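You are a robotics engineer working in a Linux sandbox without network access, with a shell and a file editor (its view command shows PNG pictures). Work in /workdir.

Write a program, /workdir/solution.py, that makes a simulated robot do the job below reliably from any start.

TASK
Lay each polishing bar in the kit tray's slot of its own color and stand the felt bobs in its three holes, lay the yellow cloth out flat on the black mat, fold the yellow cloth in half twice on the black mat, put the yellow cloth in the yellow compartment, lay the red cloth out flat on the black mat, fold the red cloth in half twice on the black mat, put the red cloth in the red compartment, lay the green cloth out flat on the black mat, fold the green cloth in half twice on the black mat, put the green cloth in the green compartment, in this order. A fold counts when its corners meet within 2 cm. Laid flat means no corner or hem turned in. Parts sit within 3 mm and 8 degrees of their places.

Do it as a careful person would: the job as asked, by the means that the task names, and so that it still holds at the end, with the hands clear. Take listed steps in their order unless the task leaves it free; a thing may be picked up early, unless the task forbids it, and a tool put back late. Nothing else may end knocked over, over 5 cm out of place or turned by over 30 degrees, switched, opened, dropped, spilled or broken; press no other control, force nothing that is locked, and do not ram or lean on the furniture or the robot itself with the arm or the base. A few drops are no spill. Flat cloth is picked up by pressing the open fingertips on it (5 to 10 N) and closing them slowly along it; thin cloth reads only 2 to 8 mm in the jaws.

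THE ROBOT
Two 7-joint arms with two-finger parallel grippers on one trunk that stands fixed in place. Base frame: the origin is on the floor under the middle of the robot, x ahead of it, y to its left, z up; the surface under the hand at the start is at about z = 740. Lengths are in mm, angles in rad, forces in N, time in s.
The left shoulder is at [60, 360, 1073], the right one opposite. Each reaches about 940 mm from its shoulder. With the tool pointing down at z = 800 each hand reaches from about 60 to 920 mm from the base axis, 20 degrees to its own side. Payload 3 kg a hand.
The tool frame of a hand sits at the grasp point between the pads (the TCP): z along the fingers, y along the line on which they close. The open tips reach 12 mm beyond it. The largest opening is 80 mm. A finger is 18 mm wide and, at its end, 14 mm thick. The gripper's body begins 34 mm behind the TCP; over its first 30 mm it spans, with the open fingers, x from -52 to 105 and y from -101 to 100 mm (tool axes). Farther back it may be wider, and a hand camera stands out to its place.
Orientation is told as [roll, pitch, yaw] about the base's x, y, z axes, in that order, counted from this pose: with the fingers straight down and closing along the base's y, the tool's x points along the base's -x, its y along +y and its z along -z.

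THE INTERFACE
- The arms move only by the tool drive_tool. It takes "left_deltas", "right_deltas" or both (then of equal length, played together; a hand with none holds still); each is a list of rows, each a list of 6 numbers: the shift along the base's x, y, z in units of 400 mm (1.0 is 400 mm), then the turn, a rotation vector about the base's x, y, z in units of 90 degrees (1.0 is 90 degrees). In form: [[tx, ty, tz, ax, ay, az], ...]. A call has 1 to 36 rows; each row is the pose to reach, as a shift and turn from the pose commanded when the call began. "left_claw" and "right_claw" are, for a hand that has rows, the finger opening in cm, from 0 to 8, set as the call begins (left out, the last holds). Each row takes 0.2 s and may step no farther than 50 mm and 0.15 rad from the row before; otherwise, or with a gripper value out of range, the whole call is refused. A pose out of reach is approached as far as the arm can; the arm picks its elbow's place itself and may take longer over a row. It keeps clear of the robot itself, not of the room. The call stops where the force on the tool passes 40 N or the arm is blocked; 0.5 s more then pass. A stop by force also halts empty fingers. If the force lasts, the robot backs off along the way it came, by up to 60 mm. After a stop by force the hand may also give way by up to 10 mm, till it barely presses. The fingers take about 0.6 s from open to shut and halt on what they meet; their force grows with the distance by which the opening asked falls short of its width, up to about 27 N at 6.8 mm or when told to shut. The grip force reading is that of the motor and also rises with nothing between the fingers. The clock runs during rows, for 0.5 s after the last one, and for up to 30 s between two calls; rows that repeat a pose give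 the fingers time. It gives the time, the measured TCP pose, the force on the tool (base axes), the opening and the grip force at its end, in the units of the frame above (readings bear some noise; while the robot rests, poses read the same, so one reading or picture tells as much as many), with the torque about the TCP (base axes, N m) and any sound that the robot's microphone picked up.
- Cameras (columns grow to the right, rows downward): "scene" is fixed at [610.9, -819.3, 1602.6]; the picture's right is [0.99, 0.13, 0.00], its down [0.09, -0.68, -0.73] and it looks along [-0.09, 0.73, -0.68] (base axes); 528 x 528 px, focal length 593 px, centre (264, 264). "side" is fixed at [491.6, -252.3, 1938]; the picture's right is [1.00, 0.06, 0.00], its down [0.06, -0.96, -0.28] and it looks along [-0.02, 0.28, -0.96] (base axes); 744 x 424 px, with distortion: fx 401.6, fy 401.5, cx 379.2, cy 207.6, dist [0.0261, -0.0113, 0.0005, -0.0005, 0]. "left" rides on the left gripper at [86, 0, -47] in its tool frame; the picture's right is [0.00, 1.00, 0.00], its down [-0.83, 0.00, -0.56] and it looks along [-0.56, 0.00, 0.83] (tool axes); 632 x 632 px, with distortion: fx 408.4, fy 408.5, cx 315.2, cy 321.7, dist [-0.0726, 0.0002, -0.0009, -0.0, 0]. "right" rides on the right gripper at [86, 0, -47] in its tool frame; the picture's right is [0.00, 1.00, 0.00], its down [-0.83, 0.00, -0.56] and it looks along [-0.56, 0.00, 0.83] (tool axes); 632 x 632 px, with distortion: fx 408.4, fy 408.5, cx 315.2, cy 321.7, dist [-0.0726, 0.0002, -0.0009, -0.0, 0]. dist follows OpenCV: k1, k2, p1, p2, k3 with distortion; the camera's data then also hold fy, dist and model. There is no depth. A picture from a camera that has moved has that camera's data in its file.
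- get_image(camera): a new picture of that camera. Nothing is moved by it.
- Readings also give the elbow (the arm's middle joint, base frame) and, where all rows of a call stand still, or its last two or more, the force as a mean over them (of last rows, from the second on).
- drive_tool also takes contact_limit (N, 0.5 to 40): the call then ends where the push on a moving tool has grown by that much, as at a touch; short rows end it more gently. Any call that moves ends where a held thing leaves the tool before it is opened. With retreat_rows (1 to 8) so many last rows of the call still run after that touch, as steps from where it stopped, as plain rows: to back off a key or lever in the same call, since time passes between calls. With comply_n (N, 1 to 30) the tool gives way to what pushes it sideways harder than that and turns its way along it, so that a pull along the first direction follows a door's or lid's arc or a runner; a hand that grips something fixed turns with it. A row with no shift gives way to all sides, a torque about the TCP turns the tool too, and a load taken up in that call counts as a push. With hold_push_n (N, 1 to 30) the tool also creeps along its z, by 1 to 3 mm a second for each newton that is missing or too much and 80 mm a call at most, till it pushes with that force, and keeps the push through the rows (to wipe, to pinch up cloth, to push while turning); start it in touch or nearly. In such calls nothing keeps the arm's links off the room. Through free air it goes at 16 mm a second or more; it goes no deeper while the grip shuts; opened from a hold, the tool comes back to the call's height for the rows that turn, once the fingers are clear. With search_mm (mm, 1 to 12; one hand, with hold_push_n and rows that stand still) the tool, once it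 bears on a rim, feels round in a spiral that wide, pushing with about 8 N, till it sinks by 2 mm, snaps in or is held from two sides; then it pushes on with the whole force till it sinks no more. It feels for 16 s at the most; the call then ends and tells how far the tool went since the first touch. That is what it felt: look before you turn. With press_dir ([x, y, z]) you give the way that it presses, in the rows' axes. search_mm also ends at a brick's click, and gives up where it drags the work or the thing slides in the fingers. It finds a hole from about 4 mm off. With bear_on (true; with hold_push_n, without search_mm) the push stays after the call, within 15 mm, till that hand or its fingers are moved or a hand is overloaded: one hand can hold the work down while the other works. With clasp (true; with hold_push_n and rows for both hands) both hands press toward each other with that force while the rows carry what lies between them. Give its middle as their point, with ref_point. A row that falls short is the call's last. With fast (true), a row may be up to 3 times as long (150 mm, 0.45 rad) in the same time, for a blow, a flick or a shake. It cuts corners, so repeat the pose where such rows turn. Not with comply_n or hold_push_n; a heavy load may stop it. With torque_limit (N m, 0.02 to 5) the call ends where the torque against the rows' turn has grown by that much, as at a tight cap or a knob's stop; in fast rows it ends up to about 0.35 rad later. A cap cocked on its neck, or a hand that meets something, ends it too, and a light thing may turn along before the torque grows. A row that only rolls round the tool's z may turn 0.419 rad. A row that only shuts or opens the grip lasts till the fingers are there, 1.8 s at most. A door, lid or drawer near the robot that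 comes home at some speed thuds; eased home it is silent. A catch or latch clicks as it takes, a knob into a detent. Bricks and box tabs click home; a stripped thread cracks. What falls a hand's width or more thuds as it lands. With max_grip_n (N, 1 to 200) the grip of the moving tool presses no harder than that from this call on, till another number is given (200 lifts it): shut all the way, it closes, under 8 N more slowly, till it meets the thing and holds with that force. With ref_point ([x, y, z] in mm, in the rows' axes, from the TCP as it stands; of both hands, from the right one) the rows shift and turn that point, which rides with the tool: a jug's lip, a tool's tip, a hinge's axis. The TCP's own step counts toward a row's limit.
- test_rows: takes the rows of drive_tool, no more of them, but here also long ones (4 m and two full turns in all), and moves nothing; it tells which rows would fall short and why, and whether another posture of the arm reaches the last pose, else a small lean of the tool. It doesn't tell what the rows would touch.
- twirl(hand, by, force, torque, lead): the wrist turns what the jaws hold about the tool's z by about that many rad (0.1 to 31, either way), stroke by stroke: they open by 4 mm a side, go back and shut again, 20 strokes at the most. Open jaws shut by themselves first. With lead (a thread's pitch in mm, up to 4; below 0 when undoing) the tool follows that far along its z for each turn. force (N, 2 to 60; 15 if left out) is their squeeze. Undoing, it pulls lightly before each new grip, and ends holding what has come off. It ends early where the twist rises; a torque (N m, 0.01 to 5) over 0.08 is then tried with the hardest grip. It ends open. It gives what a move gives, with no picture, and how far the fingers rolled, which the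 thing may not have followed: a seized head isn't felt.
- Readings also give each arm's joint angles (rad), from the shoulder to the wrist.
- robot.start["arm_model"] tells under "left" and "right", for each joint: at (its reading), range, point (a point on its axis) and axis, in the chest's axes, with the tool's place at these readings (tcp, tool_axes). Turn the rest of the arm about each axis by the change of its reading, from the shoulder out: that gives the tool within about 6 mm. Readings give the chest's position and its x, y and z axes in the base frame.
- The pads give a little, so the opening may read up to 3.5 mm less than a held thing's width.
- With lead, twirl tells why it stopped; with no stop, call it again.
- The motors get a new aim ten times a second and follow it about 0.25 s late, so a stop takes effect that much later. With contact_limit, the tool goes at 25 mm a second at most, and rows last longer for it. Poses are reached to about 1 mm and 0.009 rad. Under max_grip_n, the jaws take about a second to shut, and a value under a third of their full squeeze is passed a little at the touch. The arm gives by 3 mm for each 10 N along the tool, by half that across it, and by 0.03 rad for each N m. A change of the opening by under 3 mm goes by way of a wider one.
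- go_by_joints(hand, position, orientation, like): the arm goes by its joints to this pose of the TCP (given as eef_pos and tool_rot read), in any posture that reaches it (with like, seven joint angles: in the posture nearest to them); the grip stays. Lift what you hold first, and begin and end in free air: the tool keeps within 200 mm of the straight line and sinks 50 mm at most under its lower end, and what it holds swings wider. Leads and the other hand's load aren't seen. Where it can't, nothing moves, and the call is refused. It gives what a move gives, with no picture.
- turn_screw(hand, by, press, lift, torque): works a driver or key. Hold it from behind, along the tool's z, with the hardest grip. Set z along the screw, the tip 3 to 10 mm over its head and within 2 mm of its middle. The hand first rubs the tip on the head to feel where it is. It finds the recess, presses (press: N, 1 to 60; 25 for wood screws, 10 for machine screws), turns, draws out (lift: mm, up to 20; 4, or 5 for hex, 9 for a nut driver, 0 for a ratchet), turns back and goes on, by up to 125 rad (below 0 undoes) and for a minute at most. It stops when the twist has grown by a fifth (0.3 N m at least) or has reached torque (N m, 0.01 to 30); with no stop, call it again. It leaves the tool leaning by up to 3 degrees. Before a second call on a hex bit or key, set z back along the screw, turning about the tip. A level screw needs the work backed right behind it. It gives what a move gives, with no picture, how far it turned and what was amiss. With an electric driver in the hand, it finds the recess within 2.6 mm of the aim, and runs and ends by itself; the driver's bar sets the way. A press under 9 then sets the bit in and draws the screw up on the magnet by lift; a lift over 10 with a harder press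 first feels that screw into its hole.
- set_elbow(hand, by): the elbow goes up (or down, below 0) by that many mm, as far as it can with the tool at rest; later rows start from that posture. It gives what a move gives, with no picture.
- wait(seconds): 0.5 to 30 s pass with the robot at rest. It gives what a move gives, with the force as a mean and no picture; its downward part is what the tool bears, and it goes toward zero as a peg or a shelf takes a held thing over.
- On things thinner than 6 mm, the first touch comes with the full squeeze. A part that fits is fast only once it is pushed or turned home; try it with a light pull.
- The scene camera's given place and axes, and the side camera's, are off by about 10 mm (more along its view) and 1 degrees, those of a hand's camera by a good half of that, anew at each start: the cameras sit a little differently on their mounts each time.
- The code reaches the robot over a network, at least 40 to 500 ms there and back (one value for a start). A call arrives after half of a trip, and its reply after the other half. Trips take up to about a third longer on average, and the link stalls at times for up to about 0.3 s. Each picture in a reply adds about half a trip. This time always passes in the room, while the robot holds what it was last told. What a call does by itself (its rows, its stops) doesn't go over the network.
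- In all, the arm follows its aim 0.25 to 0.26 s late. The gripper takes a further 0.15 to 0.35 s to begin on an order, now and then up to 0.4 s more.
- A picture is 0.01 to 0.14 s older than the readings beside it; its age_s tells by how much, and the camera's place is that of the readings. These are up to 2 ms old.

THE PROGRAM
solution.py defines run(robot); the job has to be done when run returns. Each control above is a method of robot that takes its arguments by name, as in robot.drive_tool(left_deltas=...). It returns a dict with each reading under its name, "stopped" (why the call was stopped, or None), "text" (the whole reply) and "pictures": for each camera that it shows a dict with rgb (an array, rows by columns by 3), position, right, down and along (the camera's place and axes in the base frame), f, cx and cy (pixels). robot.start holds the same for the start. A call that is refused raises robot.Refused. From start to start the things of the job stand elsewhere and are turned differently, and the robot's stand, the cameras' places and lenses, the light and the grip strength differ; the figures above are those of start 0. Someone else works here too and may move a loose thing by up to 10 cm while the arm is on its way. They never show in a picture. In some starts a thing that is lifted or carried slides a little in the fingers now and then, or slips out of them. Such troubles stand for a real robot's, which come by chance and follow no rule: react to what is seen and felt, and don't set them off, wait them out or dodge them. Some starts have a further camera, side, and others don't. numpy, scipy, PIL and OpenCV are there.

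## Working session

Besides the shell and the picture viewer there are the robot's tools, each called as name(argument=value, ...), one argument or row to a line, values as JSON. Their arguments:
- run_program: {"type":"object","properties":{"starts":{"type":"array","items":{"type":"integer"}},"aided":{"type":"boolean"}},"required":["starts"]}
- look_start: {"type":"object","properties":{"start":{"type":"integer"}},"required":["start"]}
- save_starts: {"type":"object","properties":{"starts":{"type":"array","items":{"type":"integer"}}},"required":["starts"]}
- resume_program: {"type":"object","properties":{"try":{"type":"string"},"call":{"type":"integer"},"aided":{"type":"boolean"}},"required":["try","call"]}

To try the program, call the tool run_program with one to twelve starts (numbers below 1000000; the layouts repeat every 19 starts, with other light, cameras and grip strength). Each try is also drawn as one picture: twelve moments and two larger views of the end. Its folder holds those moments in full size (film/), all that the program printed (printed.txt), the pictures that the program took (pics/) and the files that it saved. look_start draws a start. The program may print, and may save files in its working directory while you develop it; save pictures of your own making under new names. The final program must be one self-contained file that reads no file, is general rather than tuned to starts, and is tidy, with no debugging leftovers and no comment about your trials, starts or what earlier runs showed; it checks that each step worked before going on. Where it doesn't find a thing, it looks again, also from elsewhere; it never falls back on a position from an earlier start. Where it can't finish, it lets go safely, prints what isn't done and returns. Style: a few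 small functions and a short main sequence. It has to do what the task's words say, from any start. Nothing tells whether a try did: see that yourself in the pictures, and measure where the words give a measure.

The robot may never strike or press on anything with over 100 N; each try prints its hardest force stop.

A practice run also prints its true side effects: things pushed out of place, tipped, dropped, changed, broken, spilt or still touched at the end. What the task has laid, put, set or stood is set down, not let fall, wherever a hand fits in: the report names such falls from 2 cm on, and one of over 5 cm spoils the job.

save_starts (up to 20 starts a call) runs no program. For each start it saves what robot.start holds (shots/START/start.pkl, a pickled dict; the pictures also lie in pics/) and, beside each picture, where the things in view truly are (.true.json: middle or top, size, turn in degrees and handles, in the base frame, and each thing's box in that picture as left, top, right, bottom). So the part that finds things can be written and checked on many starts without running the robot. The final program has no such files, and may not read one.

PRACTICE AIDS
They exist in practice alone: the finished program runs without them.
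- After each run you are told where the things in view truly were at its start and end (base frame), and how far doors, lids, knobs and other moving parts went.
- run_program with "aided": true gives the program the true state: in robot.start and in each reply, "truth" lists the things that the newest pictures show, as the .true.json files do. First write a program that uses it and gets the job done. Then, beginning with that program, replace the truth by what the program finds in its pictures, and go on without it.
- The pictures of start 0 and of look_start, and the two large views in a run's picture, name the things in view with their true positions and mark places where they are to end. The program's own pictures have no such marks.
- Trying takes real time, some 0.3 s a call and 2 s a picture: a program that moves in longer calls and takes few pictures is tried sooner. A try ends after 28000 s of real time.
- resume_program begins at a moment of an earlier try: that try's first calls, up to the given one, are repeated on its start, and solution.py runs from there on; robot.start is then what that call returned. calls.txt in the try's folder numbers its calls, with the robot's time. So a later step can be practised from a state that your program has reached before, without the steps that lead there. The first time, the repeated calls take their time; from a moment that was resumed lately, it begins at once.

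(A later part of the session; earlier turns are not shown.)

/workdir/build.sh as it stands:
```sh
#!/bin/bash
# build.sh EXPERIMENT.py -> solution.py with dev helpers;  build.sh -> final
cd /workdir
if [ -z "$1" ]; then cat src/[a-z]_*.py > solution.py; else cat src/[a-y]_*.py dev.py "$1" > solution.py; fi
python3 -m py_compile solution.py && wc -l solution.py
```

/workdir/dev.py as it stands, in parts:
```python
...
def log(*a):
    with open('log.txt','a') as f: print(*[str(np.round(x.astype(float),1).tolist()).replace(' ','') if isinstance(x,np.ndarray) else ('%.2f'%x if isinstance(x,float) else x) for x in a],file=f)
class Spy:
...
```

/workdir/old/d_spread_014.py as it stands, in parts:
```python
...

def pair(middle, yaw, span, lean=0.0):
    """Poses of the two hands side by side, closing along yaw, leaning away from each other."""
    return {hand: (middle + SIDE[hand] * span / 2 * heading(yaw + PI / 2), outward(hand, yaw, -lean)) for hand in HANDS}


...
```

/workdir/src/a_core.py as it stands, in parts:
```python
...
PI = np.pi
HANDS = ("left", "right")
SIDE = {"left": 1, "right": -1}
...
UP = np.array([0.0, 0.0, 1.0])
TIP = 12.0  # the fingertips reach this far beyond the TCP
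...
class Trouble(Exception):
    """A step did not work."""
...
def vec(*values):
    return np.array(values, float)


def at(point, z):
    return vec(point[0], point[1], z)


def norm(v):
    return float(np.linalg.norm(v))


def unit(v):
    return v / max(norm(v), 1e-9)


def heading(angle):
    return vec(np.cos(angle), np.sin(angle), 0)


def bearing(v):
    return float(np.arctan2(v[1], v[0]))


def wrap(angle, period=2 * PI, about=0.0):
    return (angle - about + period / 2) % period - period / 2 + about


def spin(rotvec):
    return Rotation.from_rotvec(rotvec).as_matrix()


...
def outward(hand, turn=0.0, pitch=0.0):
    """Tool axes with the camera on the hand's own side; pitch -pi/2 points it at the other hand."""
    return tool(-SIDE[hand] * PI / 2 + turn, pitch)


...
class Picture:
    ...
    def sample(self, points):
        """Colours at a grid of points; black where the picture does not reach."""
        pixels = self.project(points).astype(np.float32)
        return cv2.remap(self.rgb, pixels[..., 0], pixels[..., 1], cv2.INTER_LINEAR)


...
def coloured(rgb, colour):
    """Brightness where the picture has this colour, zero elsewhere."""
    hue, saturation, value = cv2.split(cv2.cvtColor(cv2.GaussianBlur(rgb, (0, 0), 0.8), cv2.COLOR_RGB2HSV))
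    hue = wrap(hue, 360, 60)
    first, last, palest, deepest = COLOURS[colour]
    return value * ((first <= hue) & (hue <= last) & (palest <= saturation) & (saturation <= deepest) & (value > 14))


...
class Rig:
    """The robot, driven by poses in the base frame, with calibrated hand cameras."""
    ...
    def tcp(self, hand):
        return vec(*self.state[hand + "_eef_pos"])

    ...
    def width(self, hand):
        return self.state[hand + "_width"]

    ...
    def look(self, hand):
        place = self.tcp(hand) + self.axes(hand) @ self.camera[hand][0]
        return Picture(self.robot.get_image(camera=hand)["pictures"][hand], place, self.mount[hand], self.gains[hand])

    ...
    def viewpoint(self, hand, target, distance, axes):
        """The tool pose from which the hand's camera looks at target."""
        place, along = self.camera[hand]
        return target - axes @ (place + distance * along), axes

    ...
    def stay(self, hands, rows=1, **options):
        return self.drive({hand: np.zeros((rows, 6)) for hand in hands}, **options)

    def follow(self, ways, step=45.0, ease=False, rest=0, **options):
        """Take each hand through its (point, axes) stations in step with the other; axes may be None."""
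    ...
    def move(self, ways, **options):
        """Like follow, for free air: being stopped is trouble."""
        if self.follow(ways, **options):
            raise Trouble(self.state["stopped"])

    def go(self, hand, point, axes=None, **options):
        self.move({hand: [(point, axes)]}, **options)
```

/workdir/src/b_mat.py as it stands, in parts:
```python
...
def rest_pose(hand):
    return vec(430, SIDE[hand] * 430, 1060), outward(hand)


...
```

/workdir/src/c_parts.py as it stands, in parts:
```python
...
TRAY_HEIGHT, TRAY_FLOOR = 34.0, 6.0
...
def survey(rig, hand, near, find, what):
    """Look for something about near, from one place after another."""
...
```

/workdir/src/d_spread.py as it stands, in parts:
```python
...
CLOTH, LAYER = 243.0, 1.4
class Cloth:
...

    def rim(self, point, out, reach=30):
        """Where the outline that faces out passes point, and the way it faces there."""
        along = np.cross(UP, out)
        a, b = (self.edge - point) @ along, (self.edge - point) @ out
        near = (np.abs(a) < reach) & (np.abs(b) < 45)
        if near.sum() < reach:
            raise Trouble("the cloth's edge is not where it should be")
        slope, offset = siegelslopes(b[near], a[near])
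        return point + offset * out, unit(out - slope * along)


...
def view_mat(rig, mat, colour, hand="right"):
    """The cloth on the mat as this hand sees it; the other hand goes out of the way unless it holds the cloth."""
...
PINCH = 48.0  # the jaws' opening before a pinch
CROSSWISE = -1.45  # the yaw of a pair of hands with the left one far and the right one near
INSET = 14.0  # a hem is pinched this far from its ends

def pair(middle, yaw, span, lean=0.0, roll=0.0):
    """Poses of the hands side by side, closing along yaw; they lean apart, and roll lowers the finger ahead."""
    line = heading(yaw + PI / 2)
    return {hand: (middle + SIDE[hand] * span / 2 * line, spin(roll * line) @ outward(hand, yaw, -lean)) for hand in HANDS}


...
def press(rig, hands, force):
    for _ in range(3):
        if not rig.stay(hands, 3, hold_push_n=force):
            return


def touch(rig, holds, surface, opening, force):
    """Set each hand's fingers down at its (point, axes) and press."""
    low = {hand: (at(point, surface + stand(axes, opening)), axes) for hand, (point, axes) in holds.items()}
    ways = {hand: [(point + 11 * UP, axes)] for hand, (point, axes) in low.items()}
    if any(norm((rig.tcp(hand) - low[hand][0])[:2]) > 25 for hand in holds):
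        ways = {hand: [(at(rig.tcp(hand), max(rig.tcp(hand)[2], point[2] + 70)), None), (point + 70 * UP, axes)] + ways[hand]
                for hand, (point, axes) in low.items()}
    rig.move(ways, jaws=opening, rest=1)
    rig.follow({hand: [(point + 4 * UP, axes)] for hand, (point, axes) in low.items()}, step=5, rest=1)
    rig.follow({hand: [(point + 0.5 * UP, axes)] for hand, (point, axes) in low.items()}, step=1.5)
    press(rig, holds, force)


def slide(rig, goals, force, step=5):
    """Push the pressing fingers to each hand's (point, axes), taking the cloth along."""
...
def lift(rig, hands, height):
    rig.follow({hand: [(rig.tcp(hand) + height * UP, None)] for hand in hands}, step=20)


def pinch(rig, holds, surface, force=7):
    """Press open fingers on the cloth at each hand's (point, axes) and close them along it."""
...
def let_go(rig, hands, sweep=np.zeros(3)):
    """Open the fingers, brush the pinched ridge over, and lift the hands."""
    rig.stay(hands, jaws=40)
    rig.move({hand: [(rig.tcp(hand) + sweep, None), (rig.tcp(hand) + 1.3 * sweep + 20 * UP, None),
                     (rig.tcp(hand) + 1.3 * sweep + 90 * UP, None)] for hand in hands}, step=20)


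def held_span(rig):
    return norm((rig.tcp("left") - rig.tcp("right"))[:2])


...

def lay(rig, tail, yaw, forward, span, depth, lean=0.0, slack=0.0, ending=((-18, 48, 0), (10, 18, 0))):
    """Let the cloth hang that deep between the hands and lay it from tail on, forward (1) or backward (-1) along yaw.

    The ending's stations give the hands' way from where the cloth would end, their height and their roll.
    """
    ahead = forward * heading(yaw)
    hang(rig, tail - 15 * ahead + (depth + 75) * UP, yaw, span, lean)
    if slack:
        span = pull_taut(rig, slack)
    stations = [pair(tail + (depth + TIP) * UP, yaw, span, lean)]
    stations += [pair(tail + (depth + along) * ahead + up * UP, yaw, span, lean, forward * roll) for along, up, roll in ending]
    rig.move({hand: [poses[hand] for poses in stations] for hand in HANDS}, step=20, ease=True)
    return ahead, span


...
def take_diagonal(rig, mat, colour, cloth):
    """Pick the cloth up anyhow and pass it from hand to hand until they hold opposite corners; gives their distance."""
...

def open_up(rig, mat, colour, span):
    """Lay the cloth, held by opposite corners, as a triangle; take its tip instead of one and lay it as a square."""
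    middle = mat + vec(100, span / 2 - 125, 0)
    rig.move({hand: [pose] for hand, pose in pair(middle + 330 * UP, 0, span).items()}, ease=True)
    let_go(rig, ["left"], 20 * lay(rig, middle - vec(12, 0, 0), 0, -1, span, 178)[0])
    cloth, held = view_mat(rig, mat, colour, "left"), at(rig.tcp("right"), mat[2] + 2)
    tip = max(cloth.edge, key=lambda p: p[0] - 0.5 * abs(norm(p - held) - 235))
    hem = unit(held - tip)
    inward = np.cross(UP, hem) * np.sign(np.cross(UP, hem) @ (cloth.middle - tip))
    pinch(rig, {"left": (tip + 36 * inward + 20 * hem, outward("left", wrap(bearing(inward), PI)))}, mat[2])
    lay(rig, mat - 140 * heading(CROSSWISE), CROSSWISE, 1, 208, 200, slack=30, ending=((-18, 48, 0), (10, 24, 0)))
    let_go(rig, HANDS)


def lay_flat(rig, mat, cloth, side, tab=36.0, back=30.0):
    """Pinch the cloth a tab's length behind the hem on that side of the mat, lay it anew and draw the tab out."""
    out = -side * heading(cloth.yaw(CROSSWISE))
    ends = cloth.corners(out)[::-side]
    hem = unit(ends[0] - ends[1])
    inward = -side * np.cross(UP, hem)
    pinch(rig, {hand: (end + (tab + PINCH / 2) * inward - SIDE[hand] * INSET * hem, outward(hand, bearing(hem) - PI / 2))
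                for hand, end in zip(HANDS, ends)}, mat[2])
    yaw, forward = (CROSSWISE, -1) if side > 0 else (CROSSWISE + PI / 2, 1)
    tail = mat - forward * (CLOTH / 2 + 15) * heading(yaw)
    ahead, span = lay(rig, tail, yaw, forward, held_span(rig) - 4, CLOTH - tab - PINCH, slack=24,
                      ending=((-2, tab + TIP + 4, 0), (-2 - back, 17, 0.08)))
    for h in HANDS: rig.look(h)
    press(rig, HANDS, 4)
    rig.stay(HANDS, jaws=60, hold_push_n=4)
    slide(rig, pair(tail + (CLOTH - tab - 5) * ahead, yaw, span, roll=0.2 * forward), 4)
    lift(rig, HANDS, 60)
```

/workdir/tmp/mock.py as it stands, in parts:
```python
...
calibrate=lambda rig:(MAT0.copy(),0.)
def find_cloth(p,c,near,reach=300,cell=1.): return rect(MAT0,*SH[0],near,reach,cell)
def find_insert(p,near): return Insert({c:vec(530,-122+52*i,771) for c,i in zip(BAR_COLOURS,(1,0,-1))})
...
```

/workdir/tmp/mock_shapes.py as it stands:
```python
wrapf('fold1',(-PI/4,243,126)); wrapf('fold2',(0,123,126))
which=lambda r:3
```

View /workdir/tmp/m.png

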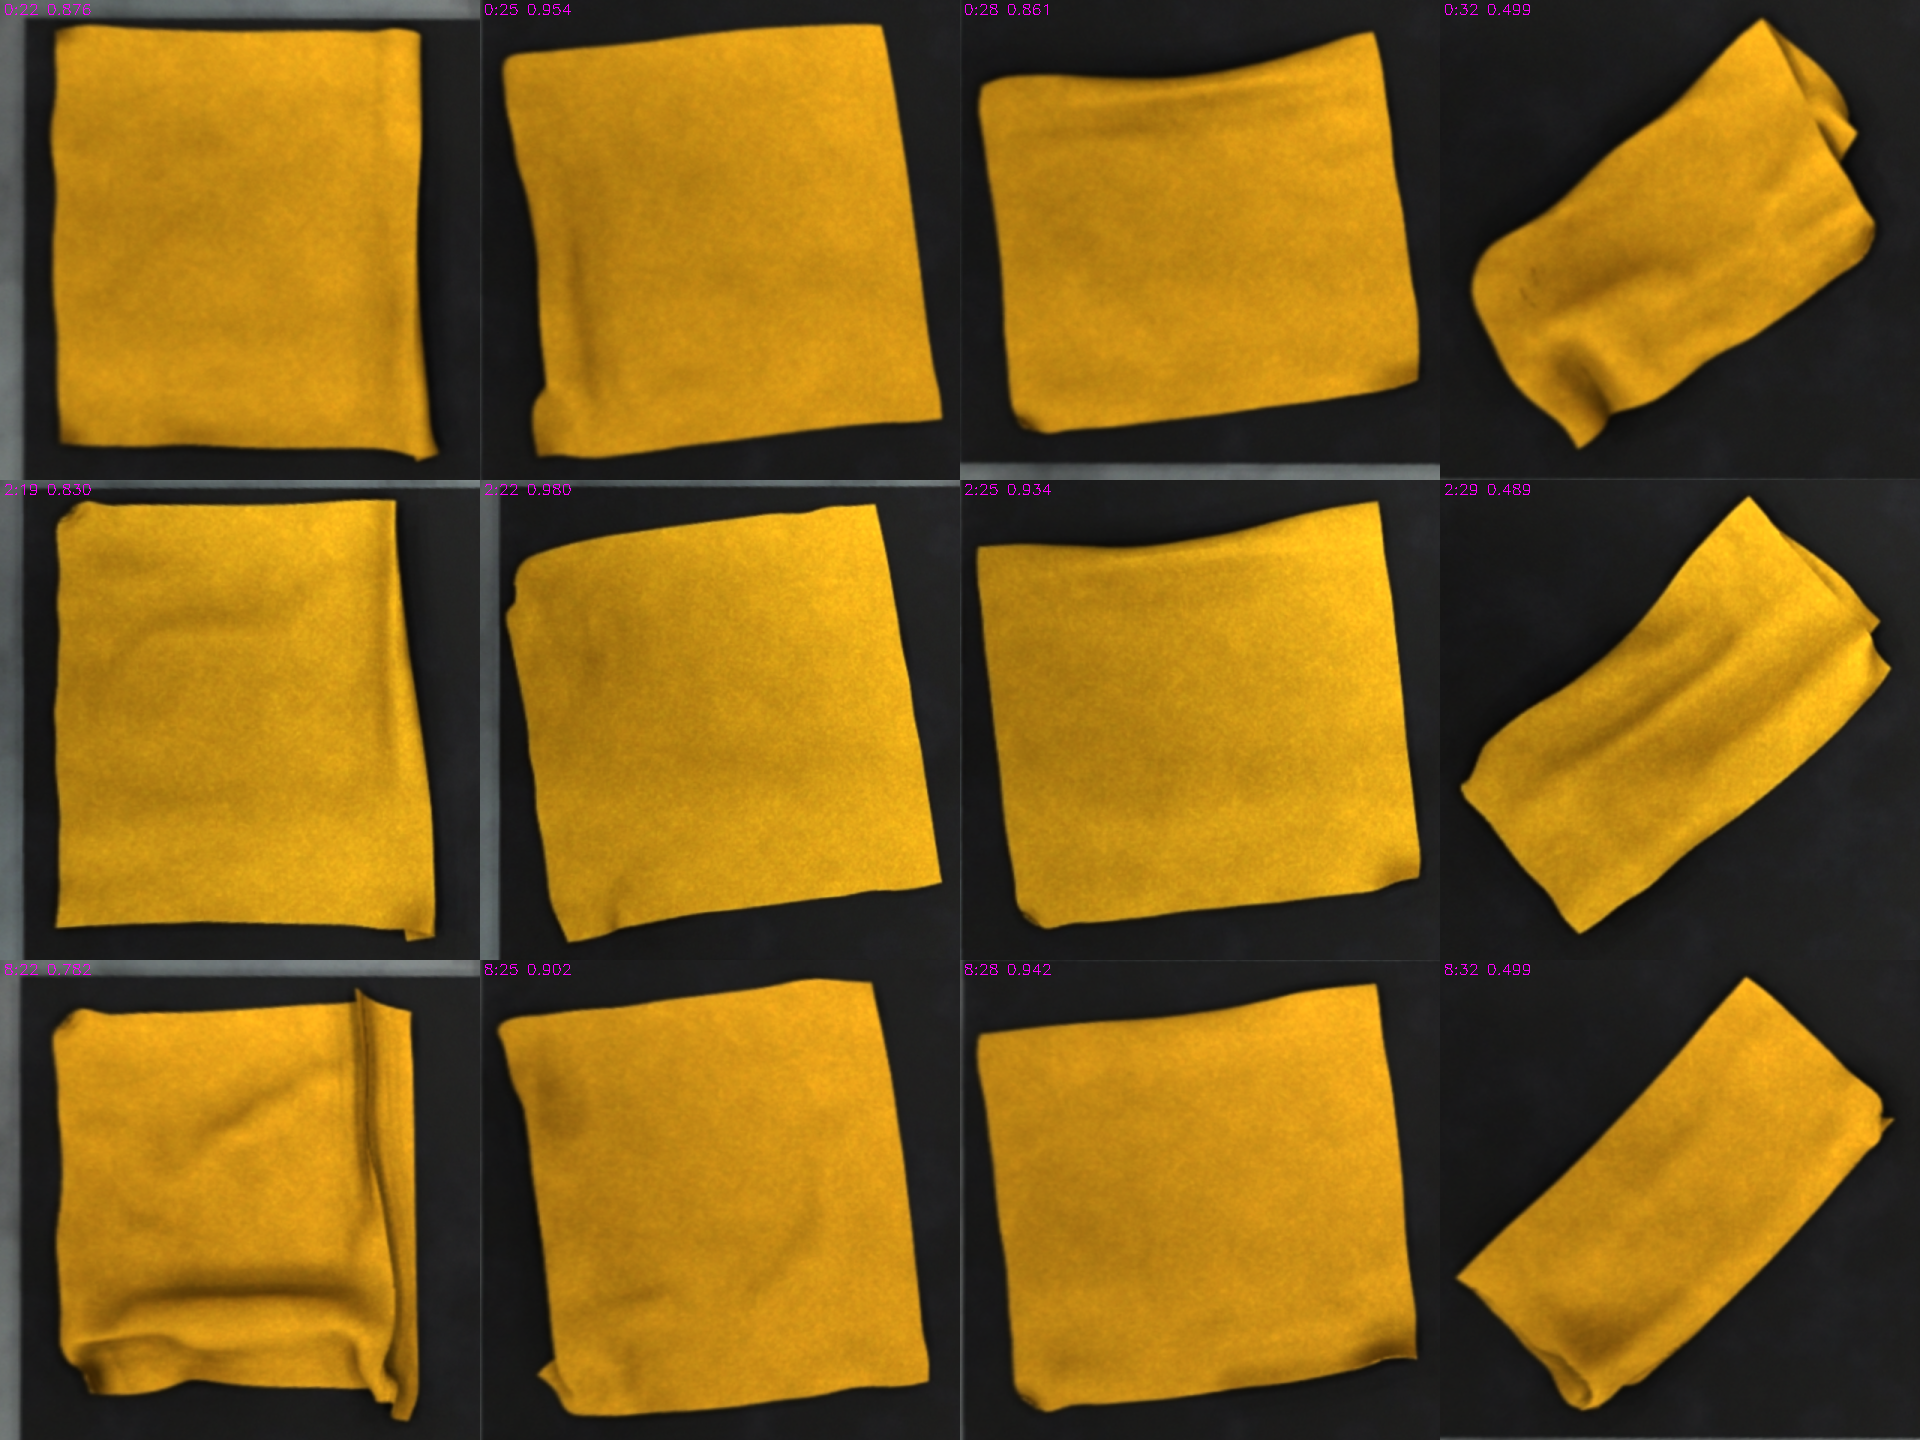

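```bash
cd /workdir && cp src/d_spread.py old/d_spread_016.py && python3 - <<'EOF'
s=open('src/d_spread.py').read()
a=s.index('def open_up(')
s=s[:a]+'''def open_up(rig, mat, colour, span):
    """Lay the cloth, held by opposite corners, as a triangle; take its tip instead of one and lay it as a square."""
    middle = mat + vec(100, span / 2 - 125, 0)
    rig.move({hand: [pose] for hand, pose in pair(middle + 330 * UP, 0, span).items()}, ease=True)
    let_go(rig, ["left"], 20 * lay(rig, middle - vec(12, 0, 0), 0, -1, span, 178)[0])
    cloth, held = view_mat(rig, mat, colour, "left"), at(rig.tcp("right"), mat[2] + 2)
    tip = max(cloth.edge, key=lambda p: p[0] - 0.5 * abs(norm(p - held) - 235))
    hem = unit(held - tip)
    inward = np.cross(UP, hem) * np.sign(np.cross(UP, hem) @ (cloth.middle - tip))
    pinch(rig, {"left": (tip + 36 * inward + 20 * hem, outward("left", wrap(bearing(inward), PI)))}, mat[2])
    yaw = CROSSWISE + 0.15
    lay(rig, mat + 125 * heading(yaw), yaw, -1, 208, 200, slack=30, ending=((0, 48), (32, 24)))
    let_go(rig, HANDS)


def draw_out(rig, mat, points, goals, yaw):
    """Press each hand's shut fingers on the cloth at its point and draw it to its goal."""
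    touch(rig, {hand: (point, outward(hand, yaw)) for hand, point in points.items()}, mat[2], 4, 4)
    slide(rig, {hand: (goal, outward(hand, yaw)) for hand, goal in goals.items()}, 4)
    lift(rig, points, 40)


def lay_flat(rig, mat, cloth, side, tab=30.0, back=22.0):
    """Pinch the cloth a tab's length behind the hem on that side of the mat, lay it anew and draw the tab out."""
    out = -side * heading(cloth.yaw(CROSSWISE))
    ends = cloth.corners(out)[::-side]
    hem = unit(ends[0] - ends[1])
    inward = -side * np.cross(UP, hem)
    pinch(rig, {hand: (end + (tab + PINCH / 2) * inward - SIDE[hand] * INSET * hem, outward(hand, bearing(hem) - PI / 2))
                for hand, end in zip(HANDS, ends)}, mat[2])
    run_up = 148 - 10 * side
    drag = run_up - 128
    ahead, span = lay(rig, mat + side * run_up * heading(CROSSWISE), CROSSWISE, -side, held_span(rig) - 4, CLOTH - tab - PINCH,
                      slack=24, ending=((drag, tab + TIP + 4), (drag - back, 17)))
    for h in HANDS: rig.look(h)
    press(rig, HANDS, 4)
    rig.stay(HANDS, jaws=80, hold_push_n=4)
    lift(rig, HANDS, 45)
    for h in HANDS: rig.look(h)
    goals = pair(mat + (CLOTH / 2 + 6 - tab) * ahead, CROSSWISE, span + 3)
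    draw_out(rig, mat, {hand: rig.tcp(hand) + 36 * ahead for hand in HANDS}, {h: p for h, (p, _) in goals.items()}, CROSSWISE)
'''
s=s.replace('''ending=((-18, 48, 0), (10, 18, 0))):''','''ending=((-18, 48), (14, 18))):''')
s=s.replace('''    The ending's stations give the hands' way from where the cloth would end, their height and their roll.''','''    The ending's stations give the hands' way from where the cloth would end, and their height.''')
s=s.replace('''yaw, span, lean, forward * roll) for along, up, roll in ending]''','''yaw, span, lean) for along, up in ending]''')
s=s.replace('''def pair(middle, yaw, span, lean=0.0, roll=0.0):
    """Poses of the hands side by side, closing along yaw; they lean apart, and roll lowers the finger ahead."""
    line = heading(yaw + PI / 2)
    return {hand: (middle + SIDE[hand] * span / 2 * line, spin(roll * line) @ outward(hand, yaw, -lean)) for hand in HANDS}''','''def pair(middle, yaw, span, lean=0.0):
    """Poses of the hands side by side, closing along yaw and leaning apart."""
    return {hand: (middle + SIDE[hand] * span / 2 * heading(yaw + PI / 2), outward(hand, yaw, -lean)) for hand in HANDS}''')
s=s.replace('''    rig.move(ways, jaws=opening, rest=1)
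    rig.follow({hand: [(point + 4''','''    rig.move(ways, jaws=opening, rest=1)
    if any(norm(rig.tcp(hand) - way[-1][0]) > 8 for hand, way in ways.items()):
        raise Trouble("the hands do not get to the cloth")
    rig.follow({hand: [(point + 4''')
s=s.replace('''    def rim(self''','''    def quadrangle(self, about):
        """Where the straight lines along the four sides cross, and how far the outline strays from them."""
        lines = []
        for side in range(4):
            out = heading(self.yaw(about) + side * PI / 2)
            a, b = self.corners(out)
            lines.append(self.rim((a + b) / 2, out, 0.38 * norm(a - b)))
        corners = np.array([at(np.linalg.solve([m[:2], n[:2]], [m @ p, n @ q]), p[2])
                            for (p, m), (q, n) in zip(lines, lines[1:] + lines[:1])])
        stray = np.abs(np.max([(self.edge - p) @ n for p, n in lines], axis=0)).max()
        return corners, max(stray, cdist(corners, self.edge).min(axis=1).max())

    def rim(self''')
open('src/d_spread.py','w').write(s)
EOF
cat > exp/e9.py <<'EOF'
def flatness(cloth):
    try: Q,stray=cloth.quadrangle(0)
    except Trouble: log('QUAD none'); return 0,99
    s=[norm(Q[i]-Q[i-1]) for i in range(4)]
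    log('QUAD',*s,'diag',norm(Q[0]-Q[2]),norm(Q[1]-Q[3]),'stray',float(stray)); return min(s),stray
def fold1(rig,mat,cloth,delta):
    u=heading(cloth.yaw(CROSSWISE)); v=np.cross(UP,u); mids={}
    for h in HANDS:
        out=SIDE[h]*v; a,b=cloth.corners(out); p,n=cloth.rim((a+b)/2,out)
        mids[h]=p-INSET*n-u*delta/2; log('SIDE',h,norm(a-b))
    yaw=bearing(mids['left']-mids['right'])-PI/2
    pinch(rig,{h:(mids[h],outward(h,yaw)) for h in HANDS},mat[2])
    y=PI/4; depth=(CLOTH-PINCH)/2
    let_go(rig,HANDS,22*lay(rig,mat-76*heading(y),y,1,held_span(rig)-2,depth,slack=12)[0])
def fold2(rig,mat,cloth,colour,bare,inside):
    v=heading(cloth.yaw(PI/4)); a,b=cloth.corners(-v); q,n=cloth.rim((a+b)/2,-v,50); log('SIDE',norm(a-b))
    yaw=bearing(-n)-PI/2; o,m=cloth.rim(q-n*122,-n,40); log('WIDTH',norm(o-q)); R=['right']; lean=.15
    def hover(q):
        rig.go('right',at(q,mat[2]+100),outward('right',yaw,-lean),jaws=PINCH,rest=2)
        c=find_cloth(rig.look('right'),colour,at(q,mat[2]+.7),80,.5); p,_=c.rim(at(q,mat[2]+.7),n,36); log('REFINE',(p-q)@n); return p
    q=hover(q)
    for k in range(2):
        touch(rig,{'right':(q-n*22,outward('right',yaw))},mat[2]+1.4,PINCH+12,4)
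        slide(rig,{'right':(q-n*(22+bare),outward('right',yaw))},4,3); lift(rig,R,20)
        q=hover(q)
        holds={'right':(q-n*(inside-12*np.sin(lean)),outward('right',yaw,-lean))}
        if k==0: holds['left']=(o+n*(11-12*np.sin(lean)),outward('left',yaw,-lean))
        pinch(rig,holds,mat[2]+.7); rig.look('right')
        was={h:rig.tcp(h) for h in HANDS}; lift(rig,HANDS,50); p=rig.look('right'); rig.look('left')
        left=find_cloth(p,colour,at(q,mat[2]+.7),80,.5)
        pts=at(q,mat[2]+.7)-n*np.arange(3,12)[:,None,None]+np.cross(UP,n)*np.arange(-10,10)[:,None]
        share=float((coloured(p.sample(pts),colour)>0).mean()); log('UNDER',share)
        if share<.5 or k: break
        rig.follow({h:[(was[h]+3*UP,None)] for h in HANDS},step=10)
        press(rig,R,4); rig.stay(R,jaws=PINCH,hold_push_n=4); lift(rig,R,30)
    let_go(rig,HANDS,22*lay(rig,mat+vec(-40,-15,0),0,1,held_span(rig),(CLOTH-PINCH)/2,lean)[0])
def inspect(rig,corner,pitch=-.1):
    rig.go('right',*rig.viewpoint('right',corner,165,outward('right',-PI/4,pitch)),jaws=80,rest=1); rig.look('right')
def stow(rig,mat,cloth,colour,kind,goal):
    R=['right']
    for k in range(2):
        u=heading(cloth.yaw(0)); a,b=cloth.corners(u); edge,out=cloth.rim((a+b)/2,u); L=norm(edge-cloth.rim(sum(cloth.corners(-u))/2,-u)[0])
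        op,force,thick=((44,10,5.6),(34,10,5.6),(54,10,5.6),(44,20,4.5))[(kind+k)%4]
        ax=lambda o:spin(min(thick/(o+14),.22)*np.cross(UP,out))@outward('right',wrap(bearing(out),PI))
        touch(rig,{'right':(edge-(op/2-4)*out,ax(op))},mat[2]+1,op,force); start=rig.tcp('right'); rig.look('right')
        steps=np.linspace(op,0,int(op/7)+1)[1:]
        for i,o in enumerate(steps):
            goal_=start-out*(op-max(o,8))/2
            rig.follow({'right':[(at(goal_,rig.tcp('right')[2]),ax(o))]},step=2.5,jaws=o,hold_push_n=force)
            if i in(1,3): rig.look('right')
        rig.stay(R,jaws=0); log('CLAMP',op,force,thick,rig.width('right')); rig.look('right')
        if rig.width('right')>4.6 or k: break
        rig.stay(R,jaws=op,hold_push_n=5); lift(rig,R,60); cloth=view_mat(rig,mat,colour)
    hang_=L-op+4
    rig.move({'right':[(rig.tcp('right')+25*UP,None),(rig.tcp('right')+(hang_+60)*UP-40*out,outward('right'))]},step=20,ease=True,rest=1)
    rig.go('left',*rig.viewpoint('left',rig.tcp('right')-50*UP,300,outward('left',-.9,-.5)),rest=1); rig.look('left')
    tail=goal-vec(L/2+8,0,0)
    rig.move({'left':[rest_pose('left')],'right':[(rig.tcp('right')+30*UP,None),(tail+vec(0,0,hang_+85),None)]},step=30,ease=True,rest=2)
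    rig.move({'right':[(tail+vec(0,0,hang_+TIP),None),(tail+vec(hang_-14,0,48),None),(tail+vec(hang_+12,0,24),None)]},step=15,ease=True)
    rig.look('right')
    rig.stay(R,jaws=50); rig.look('right'); lift(rig,R,90)
    rig.go('right',*rig.viewpoint('right',goal,260,outward('right',0,.4)),jaws=80,rest=1); rig.look('right')
def drop(rig,mat):
    held=[h for h in HANDS if .6<rig.width(h)<15]
    if held:
        rig.follow({h:[(at(rig.tcp(h),max(rig.tcp(h)[2],900)),None),(at(mat,max(rig.tcp(h)[2],900))+vec(0,SIDE[h]*70,0),outward(h)),(mat+vec(0,SIDE[h]*70,50),None)] if h in held else [(at(rig.tcp(h),1000),None),rest_pose(h)] for h in HANDS}); let_go(rig,held)
    else: lift(rig,HANDS,60); rig.stay(HANDS,jaws=80)
def run(robot):
    robot=Spy(robot); rig=Rig(robot); w=which(robot); log('layout',w); colour='yellow'
    try:
        mat,yaw=calibrate(rig); log('mat',mat,np.degrees(yaw)); mat[2]+=.8
        near=mat+vec(113,-252,TRAY_HEIGHT-3); ins=survey(rig,'right',near,lambda p:find_insert(p,near),'insert')
        goal=at(ins.middle-166*heading(ins.yaw),mat[2]+3)
        near=at(mat+vec(90,200,0),mat[2]+10)
        cloth=survey(rig,'left',near,lambda p:find_cloth(p,colour,near),'cloth')
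        for k in range(2):
            try: open_up(rig,mat,colour,take_diagonal(rig,mat,colour,cloth))
            except Trouble as e: log('TROUBLE',e); drop(rig,mat)
            cloth=view_mat(rig,mat,colour); flatness(cloth)
            if cloth.area>.7*CLOTH**2: break
        else: return
        for j in range(3):
            tab,back=((30,22),(34,14),(26,18))[(w+j)%3]; log('LAYFLAT',j,tab,back)
            try: lay_flat(rig,mat,cloth,(-1,1,-1)[j],tab,back)
            except Trouble as e: log('TROUBLE',e); drop(rig,mat)
            cloth=view_mat(rig,mat,colour); m,stray=flatness(cloth)
            if m>234 and stray<7: break
            if cloth.area<.7*CLOTH**2: return
        delta=(4,8)[w//2%2]; log('DELTA',delta)
        fold1(rig,mat,cloth,delta); cloth=view_mat(rig,mat,colour); flatness(cloth)
        fold2(rig,mat,cloth,colour,(12,17)[w%2],4); cloth=view_mat(rig,mat,colour); flatness(cloth)
        inspect(rig,cloth.corners(vec(-1,0,0))[0])
        stow(rig,mat,cloth,colour,(w+w//4)%4,goal)
    except Exception: log(traceback.format_exc())
EOF
./build.sh exp/e9.py && ./py tmp/mock.py; cut -c1-200 /tmp/mock/log.txt | tail -150
```

```text
951 solution.py
t58 open_up/let_go n6 l[350.0,318.0,851.2] F[0,1,-1] w40.0 g0  l[0.0,0.0,-1.57]
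t61 open_up/view_mat n8 l[480.7,179.7,1056.0] F[0,1,-1] w80.0 g0  l[0.0,0.3,-1.57]
  pic 3 left open_up/view_mat
CLOTH area 1.000 [480.0,130.0,745.2] 242.67 242.67 0.10
t64 open_up/pinch/touch n14 l[589.2,57.4,766.2] F[0,1,-1] w48.0 g0  l[0.0,0.0,-3.07]
t66 open_up/pinch/touch n3 l[589.2,57.4,759.2] F[0,1,-1] w48.0 g0  l[0.0,0.0,-3.07]
t67 open_up/pinch/touch n3 l[589.2,57.4,755.7] F[0,1,-1] w48.0 g0  l[0.0,0.0,-3.07]
t69 open_up/pinch/touch/press n3 l[589.2,57.4,755.7] F[0,1,-1] w48.0 g0 T[-2,0]  l[0.0,0.0,-3.07]
t70 open_up/pinch n1 l[589.2,57.4,755.7] F[0,1,-1] w2.0 g0 T[-2,0]  l[0.0,0.0,-3.07]
PINCH 48.00 [('l', 2.0)]
t75 open_up/lay/hang n22 l[617.7,22.9,1018.2] F[0,1,-1] w2.0 g0 r[417.2,-32.7,1018.2] F[0,0,0] w2.0 g0  l[0.0,0.0,-2.87] r[0.0,0.0,0.27]
t79 open_up/lay/pull_taut n15 l[646.6,30.9,1018.2] F[0,1,-1] w2.0 g0  l[0.0,0.0,-2.87]
TAUT 208.00 238.00 False
t84 open_up/lay n23 l[564.6,264.5,767.2] F[0,1,-1] w2.0 g0 r[338.2,201.7,767.2] F[0,0,0] w2.0 g0  l[0.0,0.0,-2.87] r[0.0,0.0,0.27]
t85 open_up/let_go n1 l[564.6,264.5,767.2] F[0,1,-1] w40.0 g0 r[338.2,201.7,767.2] F[0,0,0] w40.0 g0  l[0.0,0.0,-2.87] r[0.0,0.0,0.27]
t87 open_up/let_go n5 l[564.6,264.5,857.2] F[0,1,-1] w40.0 g0 r[338.2,201.7,857.2] F[0,0,0] w40.0 g0  l[0.0,0.0,-2.87] r[0.0,0.0,0.27]
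t90 view_mat n12 l[430.0,430.0,1060.0] F[0,1,-1] w80.0 g0 r[478.9,81.8,1055.5] F[0,0,0] w80.0 g0  l[0.0,0.0,-1.57] r[0.0,0.3,1.57]
  pic 4 right view_mat
CLOTH area 1.000 [480.0,130.0,745.2] 242.67 242.67 0.10
QUAD 241.99 241.99 241.99 241.99 diag 342.23 342.23 stray 1.04
LAYFLAT 0 30 22
t93 lay_flat/pinch/touch n13 l[592.3,74.6,766.2] F[0,1,-1] w48.0 g0 r[380.9,53.5,766.2] F[0,0,0] w48.0 g0  l[0.0,0.0,-3.04] r[-0.0,0.0,0.1]
t95 lay_flat/pinch/touch n3 l[592.3,74.6,759.2] F[0,1,-1] w48.0 g0 r[380.9,53.5,759.2] F[0,0,0] w48.0 g0  l[0.0,0.0,-3.04] r[0.0,0.0,0.1]
t96 lay_flat/pinch/touch n3 l[592.3,74.6,755.7] F[0,1,-1] w48.0 g0 r[380.9,53.5,755.7] F[0,0,0] w48.0 g0  l[0.0,0.0,-3.04] r[0.0,0.0,0.1]
t98 lay_flat/pinch/touch/press n3 l[592.3,74.6,755.7] F[0,1,-1] w48.0 g0 T[-2,0] r[380.9,53.5,755.7] F[0,0,0] w48.0 g0 T[0,-1]  l[0.0,0.0,-3.04] r[0.0,0.0,0.1]
t99 lay_flat/pinch n1 l[592.3,74.6,755.7] F[0,1,-1] w2.0 g0 T[-2,0] r[380.9,53.5,755.7] F[0,0,0] w2.0 g0 T[0,-1]  l[0.0,0.0,-3.04] r[0.0,0.0,0.1]
PINCH 48.00 [('l', 2.0), ('r', 2.0)]
t103 lay_flat/lay/hang n18 l[562.7,314.3,983.2] F[0,1,-1] w2.0 g0 r[355.7,289.2,983.2] F[0,0,0] w2.0 g0  l[0.0,0.0,-3.02] r[0.0,0.0,0.12]
t106 lay_flat/lay/pull_taut n12 l[586.5,317.2,983.2] F[0,1,-1] w2.0 g0  l[0.0,0.0,-3.02]
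TAUT 208.53 232.53 False
t111 lay_flat/lay n21 l[595.7,128.9,760.2] F[0,1,-1] w2.0 g0 r[367.9,101.3,760.2] F[0,0,0] w2.0 g0  l[0.0,0.0,-3.02] r[0.0,0.0,0.12]
  pic 5 left lay_flat
  pic 6 right lay_flat
t113 lay_flat/press n3 l[595.7,128.9,760.2] F[0,1,-1] w2.0 g0 T[-2,0] r[367.9,101.3,760.2] F[0,0,0] w2.0 g0 T[0,-1]  l[0.0,0.0,-3.02] r[0.0,0.0,0.12]
t114 lay_flat n1 l[595.7,128.9,760.2] F[0,1,-1] w80.0 g0 T[-2,0] r[367.9,101.3,760.2] F[0,0,0] w80.0 g0 T[0,-1]  l[0.0,0.0,-3.02] r[0.0,0.0,0.12]
t115 lay_flat/lift n3 l[595.7,128.9,805.2] F[0,1,-1] w80.0 g0 r[367.9,101.3,805.2] F[0,0,0] w80.0 g0  l[0.0,0.0,-3.02] r[0.0,0.0,0.12]
  pic 7 left lay_flat
  pic 8 right lay_flat
t117 lay_flat/draw_out/touch n4 l[600.1,93.2,766.2] F[0,1,-1] w4.0 g0 r[372.2,65.5,766.2] F[0,0,0] w4.0 g0  l[0.0,0.0,-3.02] r[0.0,0.0,0.12]
t118 lay_flat/draw_out/touch n3 l[600.1,93.2,759.2] F[0,1,-1] w4.0 g0 r[372.2,65.5,759.2] F[0,0,0] w4.0 g0  l[0.0,0.0,-3.02] r[0.0,0.0,0.12]
t119 lay_flat/draw_out/touch n3 l[600.1,93.2,755.7] F[0,1,-1] w4.0 g0 r[372.2,65.5,755.7] F[0,0,0] w4.0 g0  l[0.0,0.0,-3.02] r[0.0,0.0,0.12]
t121 lay_flat/draw_out/touch/press n3 l[600.1,93.2,755.7] F[0,1,-1] w4.0 g0 T[-2,0] r[372.2,65.5,755.7] F[0,0,0] w4.0 g0 T[0,-1]  l[0.0,0.0,-3.02] r[0.0,0.0,0.12]
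t124 lay_flat/draw_out/slide n10 l[607.2,47.2,755.7] F[0,1,-1] w4.0 g0 T[-2,0] r[376.3,19.2,755.7] F[0,0,0] w4.0 g0 T[0,-1]  l[0.0,0.0,-3.02] r[0.0,0.0,0.12]
t125 lay_flat/draw_out/lift n2 l[607.2,47.2,795.7] F[0,1,-1] w4.0 g0 r[376.3,19.2,795.7] F[0,0,0] w4.0 g0  l[0.0,0.0,-3.02] r[0.0,0.0,0.12]
t128 view_mat n14 r[478.9,81.8,1055.5] F[0,0,0] w80.0 g0  r[0.0,0.3,1.57]
  pic 9 right view_mat
CLOTH area 1.000 [480.0,130.0,745.2] 242.67 242.67 0.10
QUAD 241.99 241.99 241.99 241.99 diag 342.23 342.23 stray 1.04
DELTA 8
SIDE left 240.53
SIDE right 240.53
t132 fold1/pinch/touch n14 l[586.1,144.6,766.2] F[0,1,-1] w48.0 g0 r[373.1,123.3,766.2] F[0,0,0] w48.0 g0  l[0.0,0.0,-3.04] r[-0.0,0.0,0.1]
t133 fold1/pinch/touch n3 l[586.1,144.6,759.2] F[0,1,-1] w48.0 g0 r[373.1,123.3,759.2] F[0,0,0] w48.0 g0  l[0.0,0.0,-3.04] r[0.0,0.0,0.1]
t135 fold1/pinch/touch n3 l[586.1,144.6,755.7] F[0,1,-1] w48.0 g0 r[373.1,123.3,755.7] F[0,0,0] w48.0 g0  l[0.0,0.0,-3.04] r[0.0,0.0,0.1]
t136 fold1/pinch/touch/press n3 l[586.1,144.6,755.7] F[0,1,-1] w48.0 g0 T[-2,0] r[373.1,123.3,755.7] F[0,0,0] w48.0 g0 T[0,-1]  l[0.0,0.0,-3.04] r[0.0,0.0,0.1]
t137 fold1/pinch n1 l[586.1,144.6,755.7] F[0,1,-1] w2.0 g0 T[-2,0] r[373.1,123.3,755.7] F[0,0,0] w2.0 g0 T[0,-1]  l[0.0,0.0,-3.04] r[0.0,0.0,0.1]
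PINCH 48.00 [('l', 2.0), ('r', 2.0)]
t143 fold1/lay/hang n25 l[340.7,140.6,915.7] F[0,1,-1] w2.0 g0 r[490.6,-9.3,915.7] F[0,0,0] w2.0 g0  l[0.0,0.0,-0.79] r[0.0,0.0,2.36]
t145 fold1/lay/pull_taut n7 l[332.2,149.1,915.7] F[0,1,-1] w2.0 g0  l[0.0,0.0,-0.79]
TAUT 211.99 223.99 False
t149 fold1/lay n15 l[427.0,233.2,761.2] F[0,1,-1] w2.0 g0 r[583.2,77.0,761.2] F[0,0,0] w2.0 g0  l[0.0,0.0,-0.79] r[0.0,0.0,2.36]
t150 fold1/let_go n1 l[427.0,233.2,761.2] F[0,1,-1] w40.0 g0 r[583.2,77.0,761.2] F[0,0,0] w40.0 g0  l[0.0,0.0,-0.79] r[0.0,0.0,2.36]
t152 fold1/let_go n6 l[447.2,253.5,851.2] F[0,1,-1] w40.0 g0 r[603.5,97.2,851.2] F[0,0,0] w40.0 g0  l[0.0,0.0,-0.79] r[0.0,0.0,2.36]
t155 view_mat n9 l[430.0,430.0,1060.0] F[0,1,-1] w80.0 g0 r[478.9,81.8,1055.5] F[0,0,0] w80.0 g0  l[0.0,0.0,-1.57] r[0.0,0.3,1.57]
  pic 10 right view_mat
CLOTH area 0.520 [480.0,130.0,745.2] 241.83 125.87 -0.79
QUAD 125.87 241.83 125.87 241.83 diag 272.62 272.62 stray 0.73
SIDE 240.80
WIDTH 125.87
t157 fold2/hover n9 r[435.5,85.5,843.2] F[0,0,0] w48.0 g0  r[-0.0,-0.15,0.79]
  pic 11 right fold2/hover
REFINE 0.00
t159 fold2/touch n3 r[451.1,101.1,767.6] F[0,0,0] w60.0 g0  r[0.0,0.0,0.79]
t160 fold2/touch n3 r[451.1,101.1,760.6] F[0,0,0] w60.0 g0  r[0.0,0.0,0.79]
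t161 fold2/touch n3 r[451.1,101.1,757.1] F[0,0,0] w60.0 g0  r[0.0,0.0,0.79]
t163 fold2/touch/press n3 r[451.1,101.1,757.1] F[0,0,0] w60.0 g0 T[1,-1]  r[0.0,0.0,0.79]
t165 fold2/slide n6 r[463.1,113.1,757.1] F[0,0,0] w60.0 g0 T[1,-1]  r[0.0,0.0,0.79]
t166 fold2/lift n1 r[463.1,113.1,777.1] F[0,0,0] w60.0 g0  r[0.0,0.0,0.79]
t167 fold2/hover n4 r[435.5,85.5,843.2] F[0,0,0] w48.0 g0  r[0.0,-0.15,0.79]
  pic 12 right fold2/hover
REFINE 0.00
t170 fold2/pinch/touch n11 l[518.0,168.0,768.1] F[0,1,-1] w48.0 g0 r[437.1,87.1,768.1] F[0,0,0] w48.0 g0  l[0.0,-0.15,-2.36] r[0.0,-0.15,0.79]
t172 fold2/pinch/touch n3 l[518.0,168.0,761.1] F[0,1,-1] w48.0 g0 r[437.1,87.1,761.1] F[0,0,0] w48.0 g0  l[0.0,-0.15,-2.36] r[0.0,-0.15,0.79]
t173 fold2/pinch/touch n3 l[518.0,168.0,757.6] F[0,1,-1] w48.0 g0 r[437.1,87.1,757.6] F[0,0,0] w48.0 g0  l[0.0,-0.15,-2.36] r[0.0,-0.15,0.79]
t175 fold2/pinch/touch/press n3 l[518.0,168.0,757.6] F[0,1,-1] w48.0 g0 T[-1,-1] r[437.1,87.1,757.6] F[0,0,0] w48.0 g0 T[1,-1]  l[-0.0,-0.15,-2.36] r[0.0,-0.15,0.79]
t176 fold2/pinch n1 l[518.0,168.0,757.6] F[0,1,-1] w2.0 g0 T[-1,-1] r[437.1,87.1,757.6] F[0,0,0] w2.0 g0 T[1,-1]  l[-0.0,-0.15,-2.36] r[0.0,-0.15,0.79]
PINCH 48.00 [('r', 2.0), ('l', 2.0)]
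  pic 13 right fold2
t177 fold2/lift n3 l[518.0,168.0,807.6] F[0,1,-1] w2.0 g0 r[437.1,87.1,807.6] F[0,0,0] w2.0 g0  l[-0.0,-0.15,-2.36] r[0.0,-0.15,0.79]
  pic 14 right fold2
  pic 15 left fold2
UNDER 0.00
t180 fold2/lay/hang n13 l[425.0,172.2,915.7] F[0,1,-1] w2.0 g0 r[425.0,57.8,915.7] F[0,0,0] w2.0 g0  l[0.0,-0.15,-1.57] r[0.0,-0.15,1.57]
t184 fold2/lay n15 l[551.5,172.2,761.2] F[0,1,-1] w2.0 g0 r[551.5,57.8,761.2] F[0,0,0] w2.0 g0  l[0.0,-0.15,-1.57] r[0.0,-0.15,1.57]
t185 fold2/let_go n1 l[551.5,172.2,761.2] F[0,1,-1] w40.0 g0 r[551.5,57.8,761.2] F[0,0,0] w40.0 g0  l[0.0,-0.15,-1.57] r[0.0,-0.15,1.57]
t187 fold2/let_go n6 l[580.1,172.2,851.2] F[0,1,-1] w40.0 g0 r[580.1,57.8,851.2] F[0,0,0] w40.0 g0  l[0.0,-0.15,-1.57] r[0.0,-0.15,1.57]
t190 view_mat n10 l[430.0,430.0,1060.0] F[0,1,-1] w80.0 g0 r[478.9,81.8,1055.5] F[0,0,0] w80.0 g0  l[0.0,0.0,-1.57] r[-0.0,0.3,1.57]
  pic 16 right view_mat
CLOTH area 0.260 [480.0,130.0,745.2] 124.00 122.00 -1.57
QUAD 124.00 122.00 124.00 122.00 diag 173.95 173.95 stray 0.51
t192 inspect n8 r[408.0,57.9,833.6] F[0,0,0] w80.0 g0  r[0.0,-0.1,0.79]
  pic 17 right inspect
t195 stow/touch n9 r[523.0,130.0,770.0] F[0,0,0] w44.0 g0  r[0.08,0.0,1.57]
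t196 stow/touch n3 r[523.0,130.0,763.0] F[0,0,0] w44.0 g0  r[0.08,0.0,1.57]
t198 stow/touch n3 r[523.0,130.0,759.5] F[0,0,0] w44.0 g0  r[0.08,0.0,1.57]
t199 stow/touch/press n3 r[523.0,130.0,759.5] F[0,0,0] w44.0 g0 T[1,0]  r[0.08,0.0,1.57]
  pic 18 right stow
t200 stow n2 r[519.3,130.0,759.5] F[0,0,0] w36.7 g0 T[1,0]  r[0.09,0.0,1.57]
t202 stow n2 r[515.7,130.0,759.5] F[0,0,0] w29.3 g0 T[1,0]  r[0.1,0.0,1.57]
  pic 19 right stow
t203 stow n2 r[512.0,130.0,759.5] F[0,0,0] w22.0 g0 T[1,0]  r[0.12,0.0,1.57]
t204 stow n2 r[508.3,130.0,759.5] F[0,0,0] w14.7 g0 T[1,0]  r[0.16,0.0,1.57]
  pic 20 right stow
t205 stow n2 r[505.0,130.0,759.5] F[0,0,0] w7.3 g0 T[1,0]  r[0.21,0.0,1.57]
t206 stow n1 r[505.0,130.0,759.5] F[0,0,0] w2.0 g0 T[1,0]  r[0.22,0.0,1.57]
t207 stow n1 r[505.0,130.0,759.5] F[0,0,0] w2.0 g0  r[0.22,0.0,1.57]
CLAMP 44 20 4.50 2.00
  pic 21 right stow
t208 stow n1 r[505.0,130.0,759.5] F[0,0,0] w44.0 g0 T[1,0]  r[0.22,0.0,1.57]
t210 stow/lift n3 r[505.0,130.0,819.5] F[0,0,0] w44.0 g0  r[0.22,0.0,1.57]
t212 stow/view_mat n7 l[430.0,430.0,1060.0] F[0,1,-1] w80.0 g0 r[478.9,81.8,1055.5] F[0,0,0] w80.0 g0  l[0.0,0.0,-1.57] r[0.0,0.3,1.57]
  pic 22 right stow/view_mat
CLOTH area 0.260 [480.0,130.0,745.2] 124.00 122.00 -1.57
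t214 stow/touch n8 r[523.0,130.0,770.6] F[0,0,0] w44.0 g0  r[0.1,0.0,1.57]
t216 stow/touch n3 r[523.0,130.0,763.6] F[0,0,0] w44.0 g0  r[0.1,0.0,1.57]
t217 stow/touch n3 r[523.0,130.0,760.1] F[0,0,0] w44.0 g0  r[0.1,0.0,1.57]
t218 stow/touch/press n3 r[523.0,130.0,760.1] F[0,0,0] w44.0 g0 T[1,0]  r[0.1,0.0,1.57]
  pic 23 right stow
t220 stow n2 r[519.3,130.0,760.1] F[0,0,0] w36.7 g0 T[1,0]  r[0.11,0.0,1.57]
t221 stow n2 r[515.7,130.0,760.1] F[0,0,0] w29.3 g0 T[1,0]  r[0.13,0.0,1.57]
  pic 24 right stow
t222 stow n2 r[512.0,130.0,760.1] F[0,0,0] w22.0 g0 T[1,0]  r[0.16,0.0,1.57]
t223 stow n2 r[508.3,130.0,760.1] F[0,0,0] w14.7 g0 T[1,0]  r[0.2,0.0,1.57]
  pic 25 right stow
t224 stow n2 r[505.0,130.0,760.1] F[0,0,0] w7.3 g0 T[1,0]  r[0.22,0.0,1.57]
t225 stow n1 r[505.0,130.0,760.1] F[0,0,0] w2.0 g0 T[1,0]  r[0.22,0.0,1.57]
t226 stow n1 r[505.0,130.0,760.1] F[0,0,0] w2.0 g0  r[0.22,0.0,1.57]
CLAMP 44 10 5.60 2.00
  pic 26 right stow
t230 stow n13 r[465.0,130.0,902.1] F[0,0,0] w2.0 g0  r[0.0,0.0,1.57]
t232 stow n9 l[598.6,235.3,988.6] F[0,1,-1] w80.0 g0  l[-0.0,-0.5,-2.47]
  pic 27 left stow
t238 stow n25 l[430.0,430.0,1060.0] F[0,1,-1] w80.0 g0 r[358.0,-122.0,913.2] F[0,0,0] w2.0 g0  l[0.0,0.0,-1.57] r[0.0,0.0,1.57]
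t242 stow n17 r[452.0,-122.0,770.2] F[0,0,0] w2.0 g0  r[0.0,0.0,1.57]
  pic 28 right stow
t243 stow n1 r[452.0,-122.0,770.2] F[0,0,0] w50.0 g0  r[0.0,0.0,1.57]
  pic 29 right stow
t245 stow/lift n5 r[452.0,-122.0,860.2] F[0,0,0] w50.0 g0  r[0.0,0.0,1.57]
t247 stow n4 r[426.2,-111.6,924.4] F[0,0,0] w80.0 g0  r[-0.0,0.4,1.57]
  pic 30 right stowsolution.py:243: UserWarning: Gimbal lock detected. Setting third angle to zero since it is not possible to uniquely determine all angles.
```

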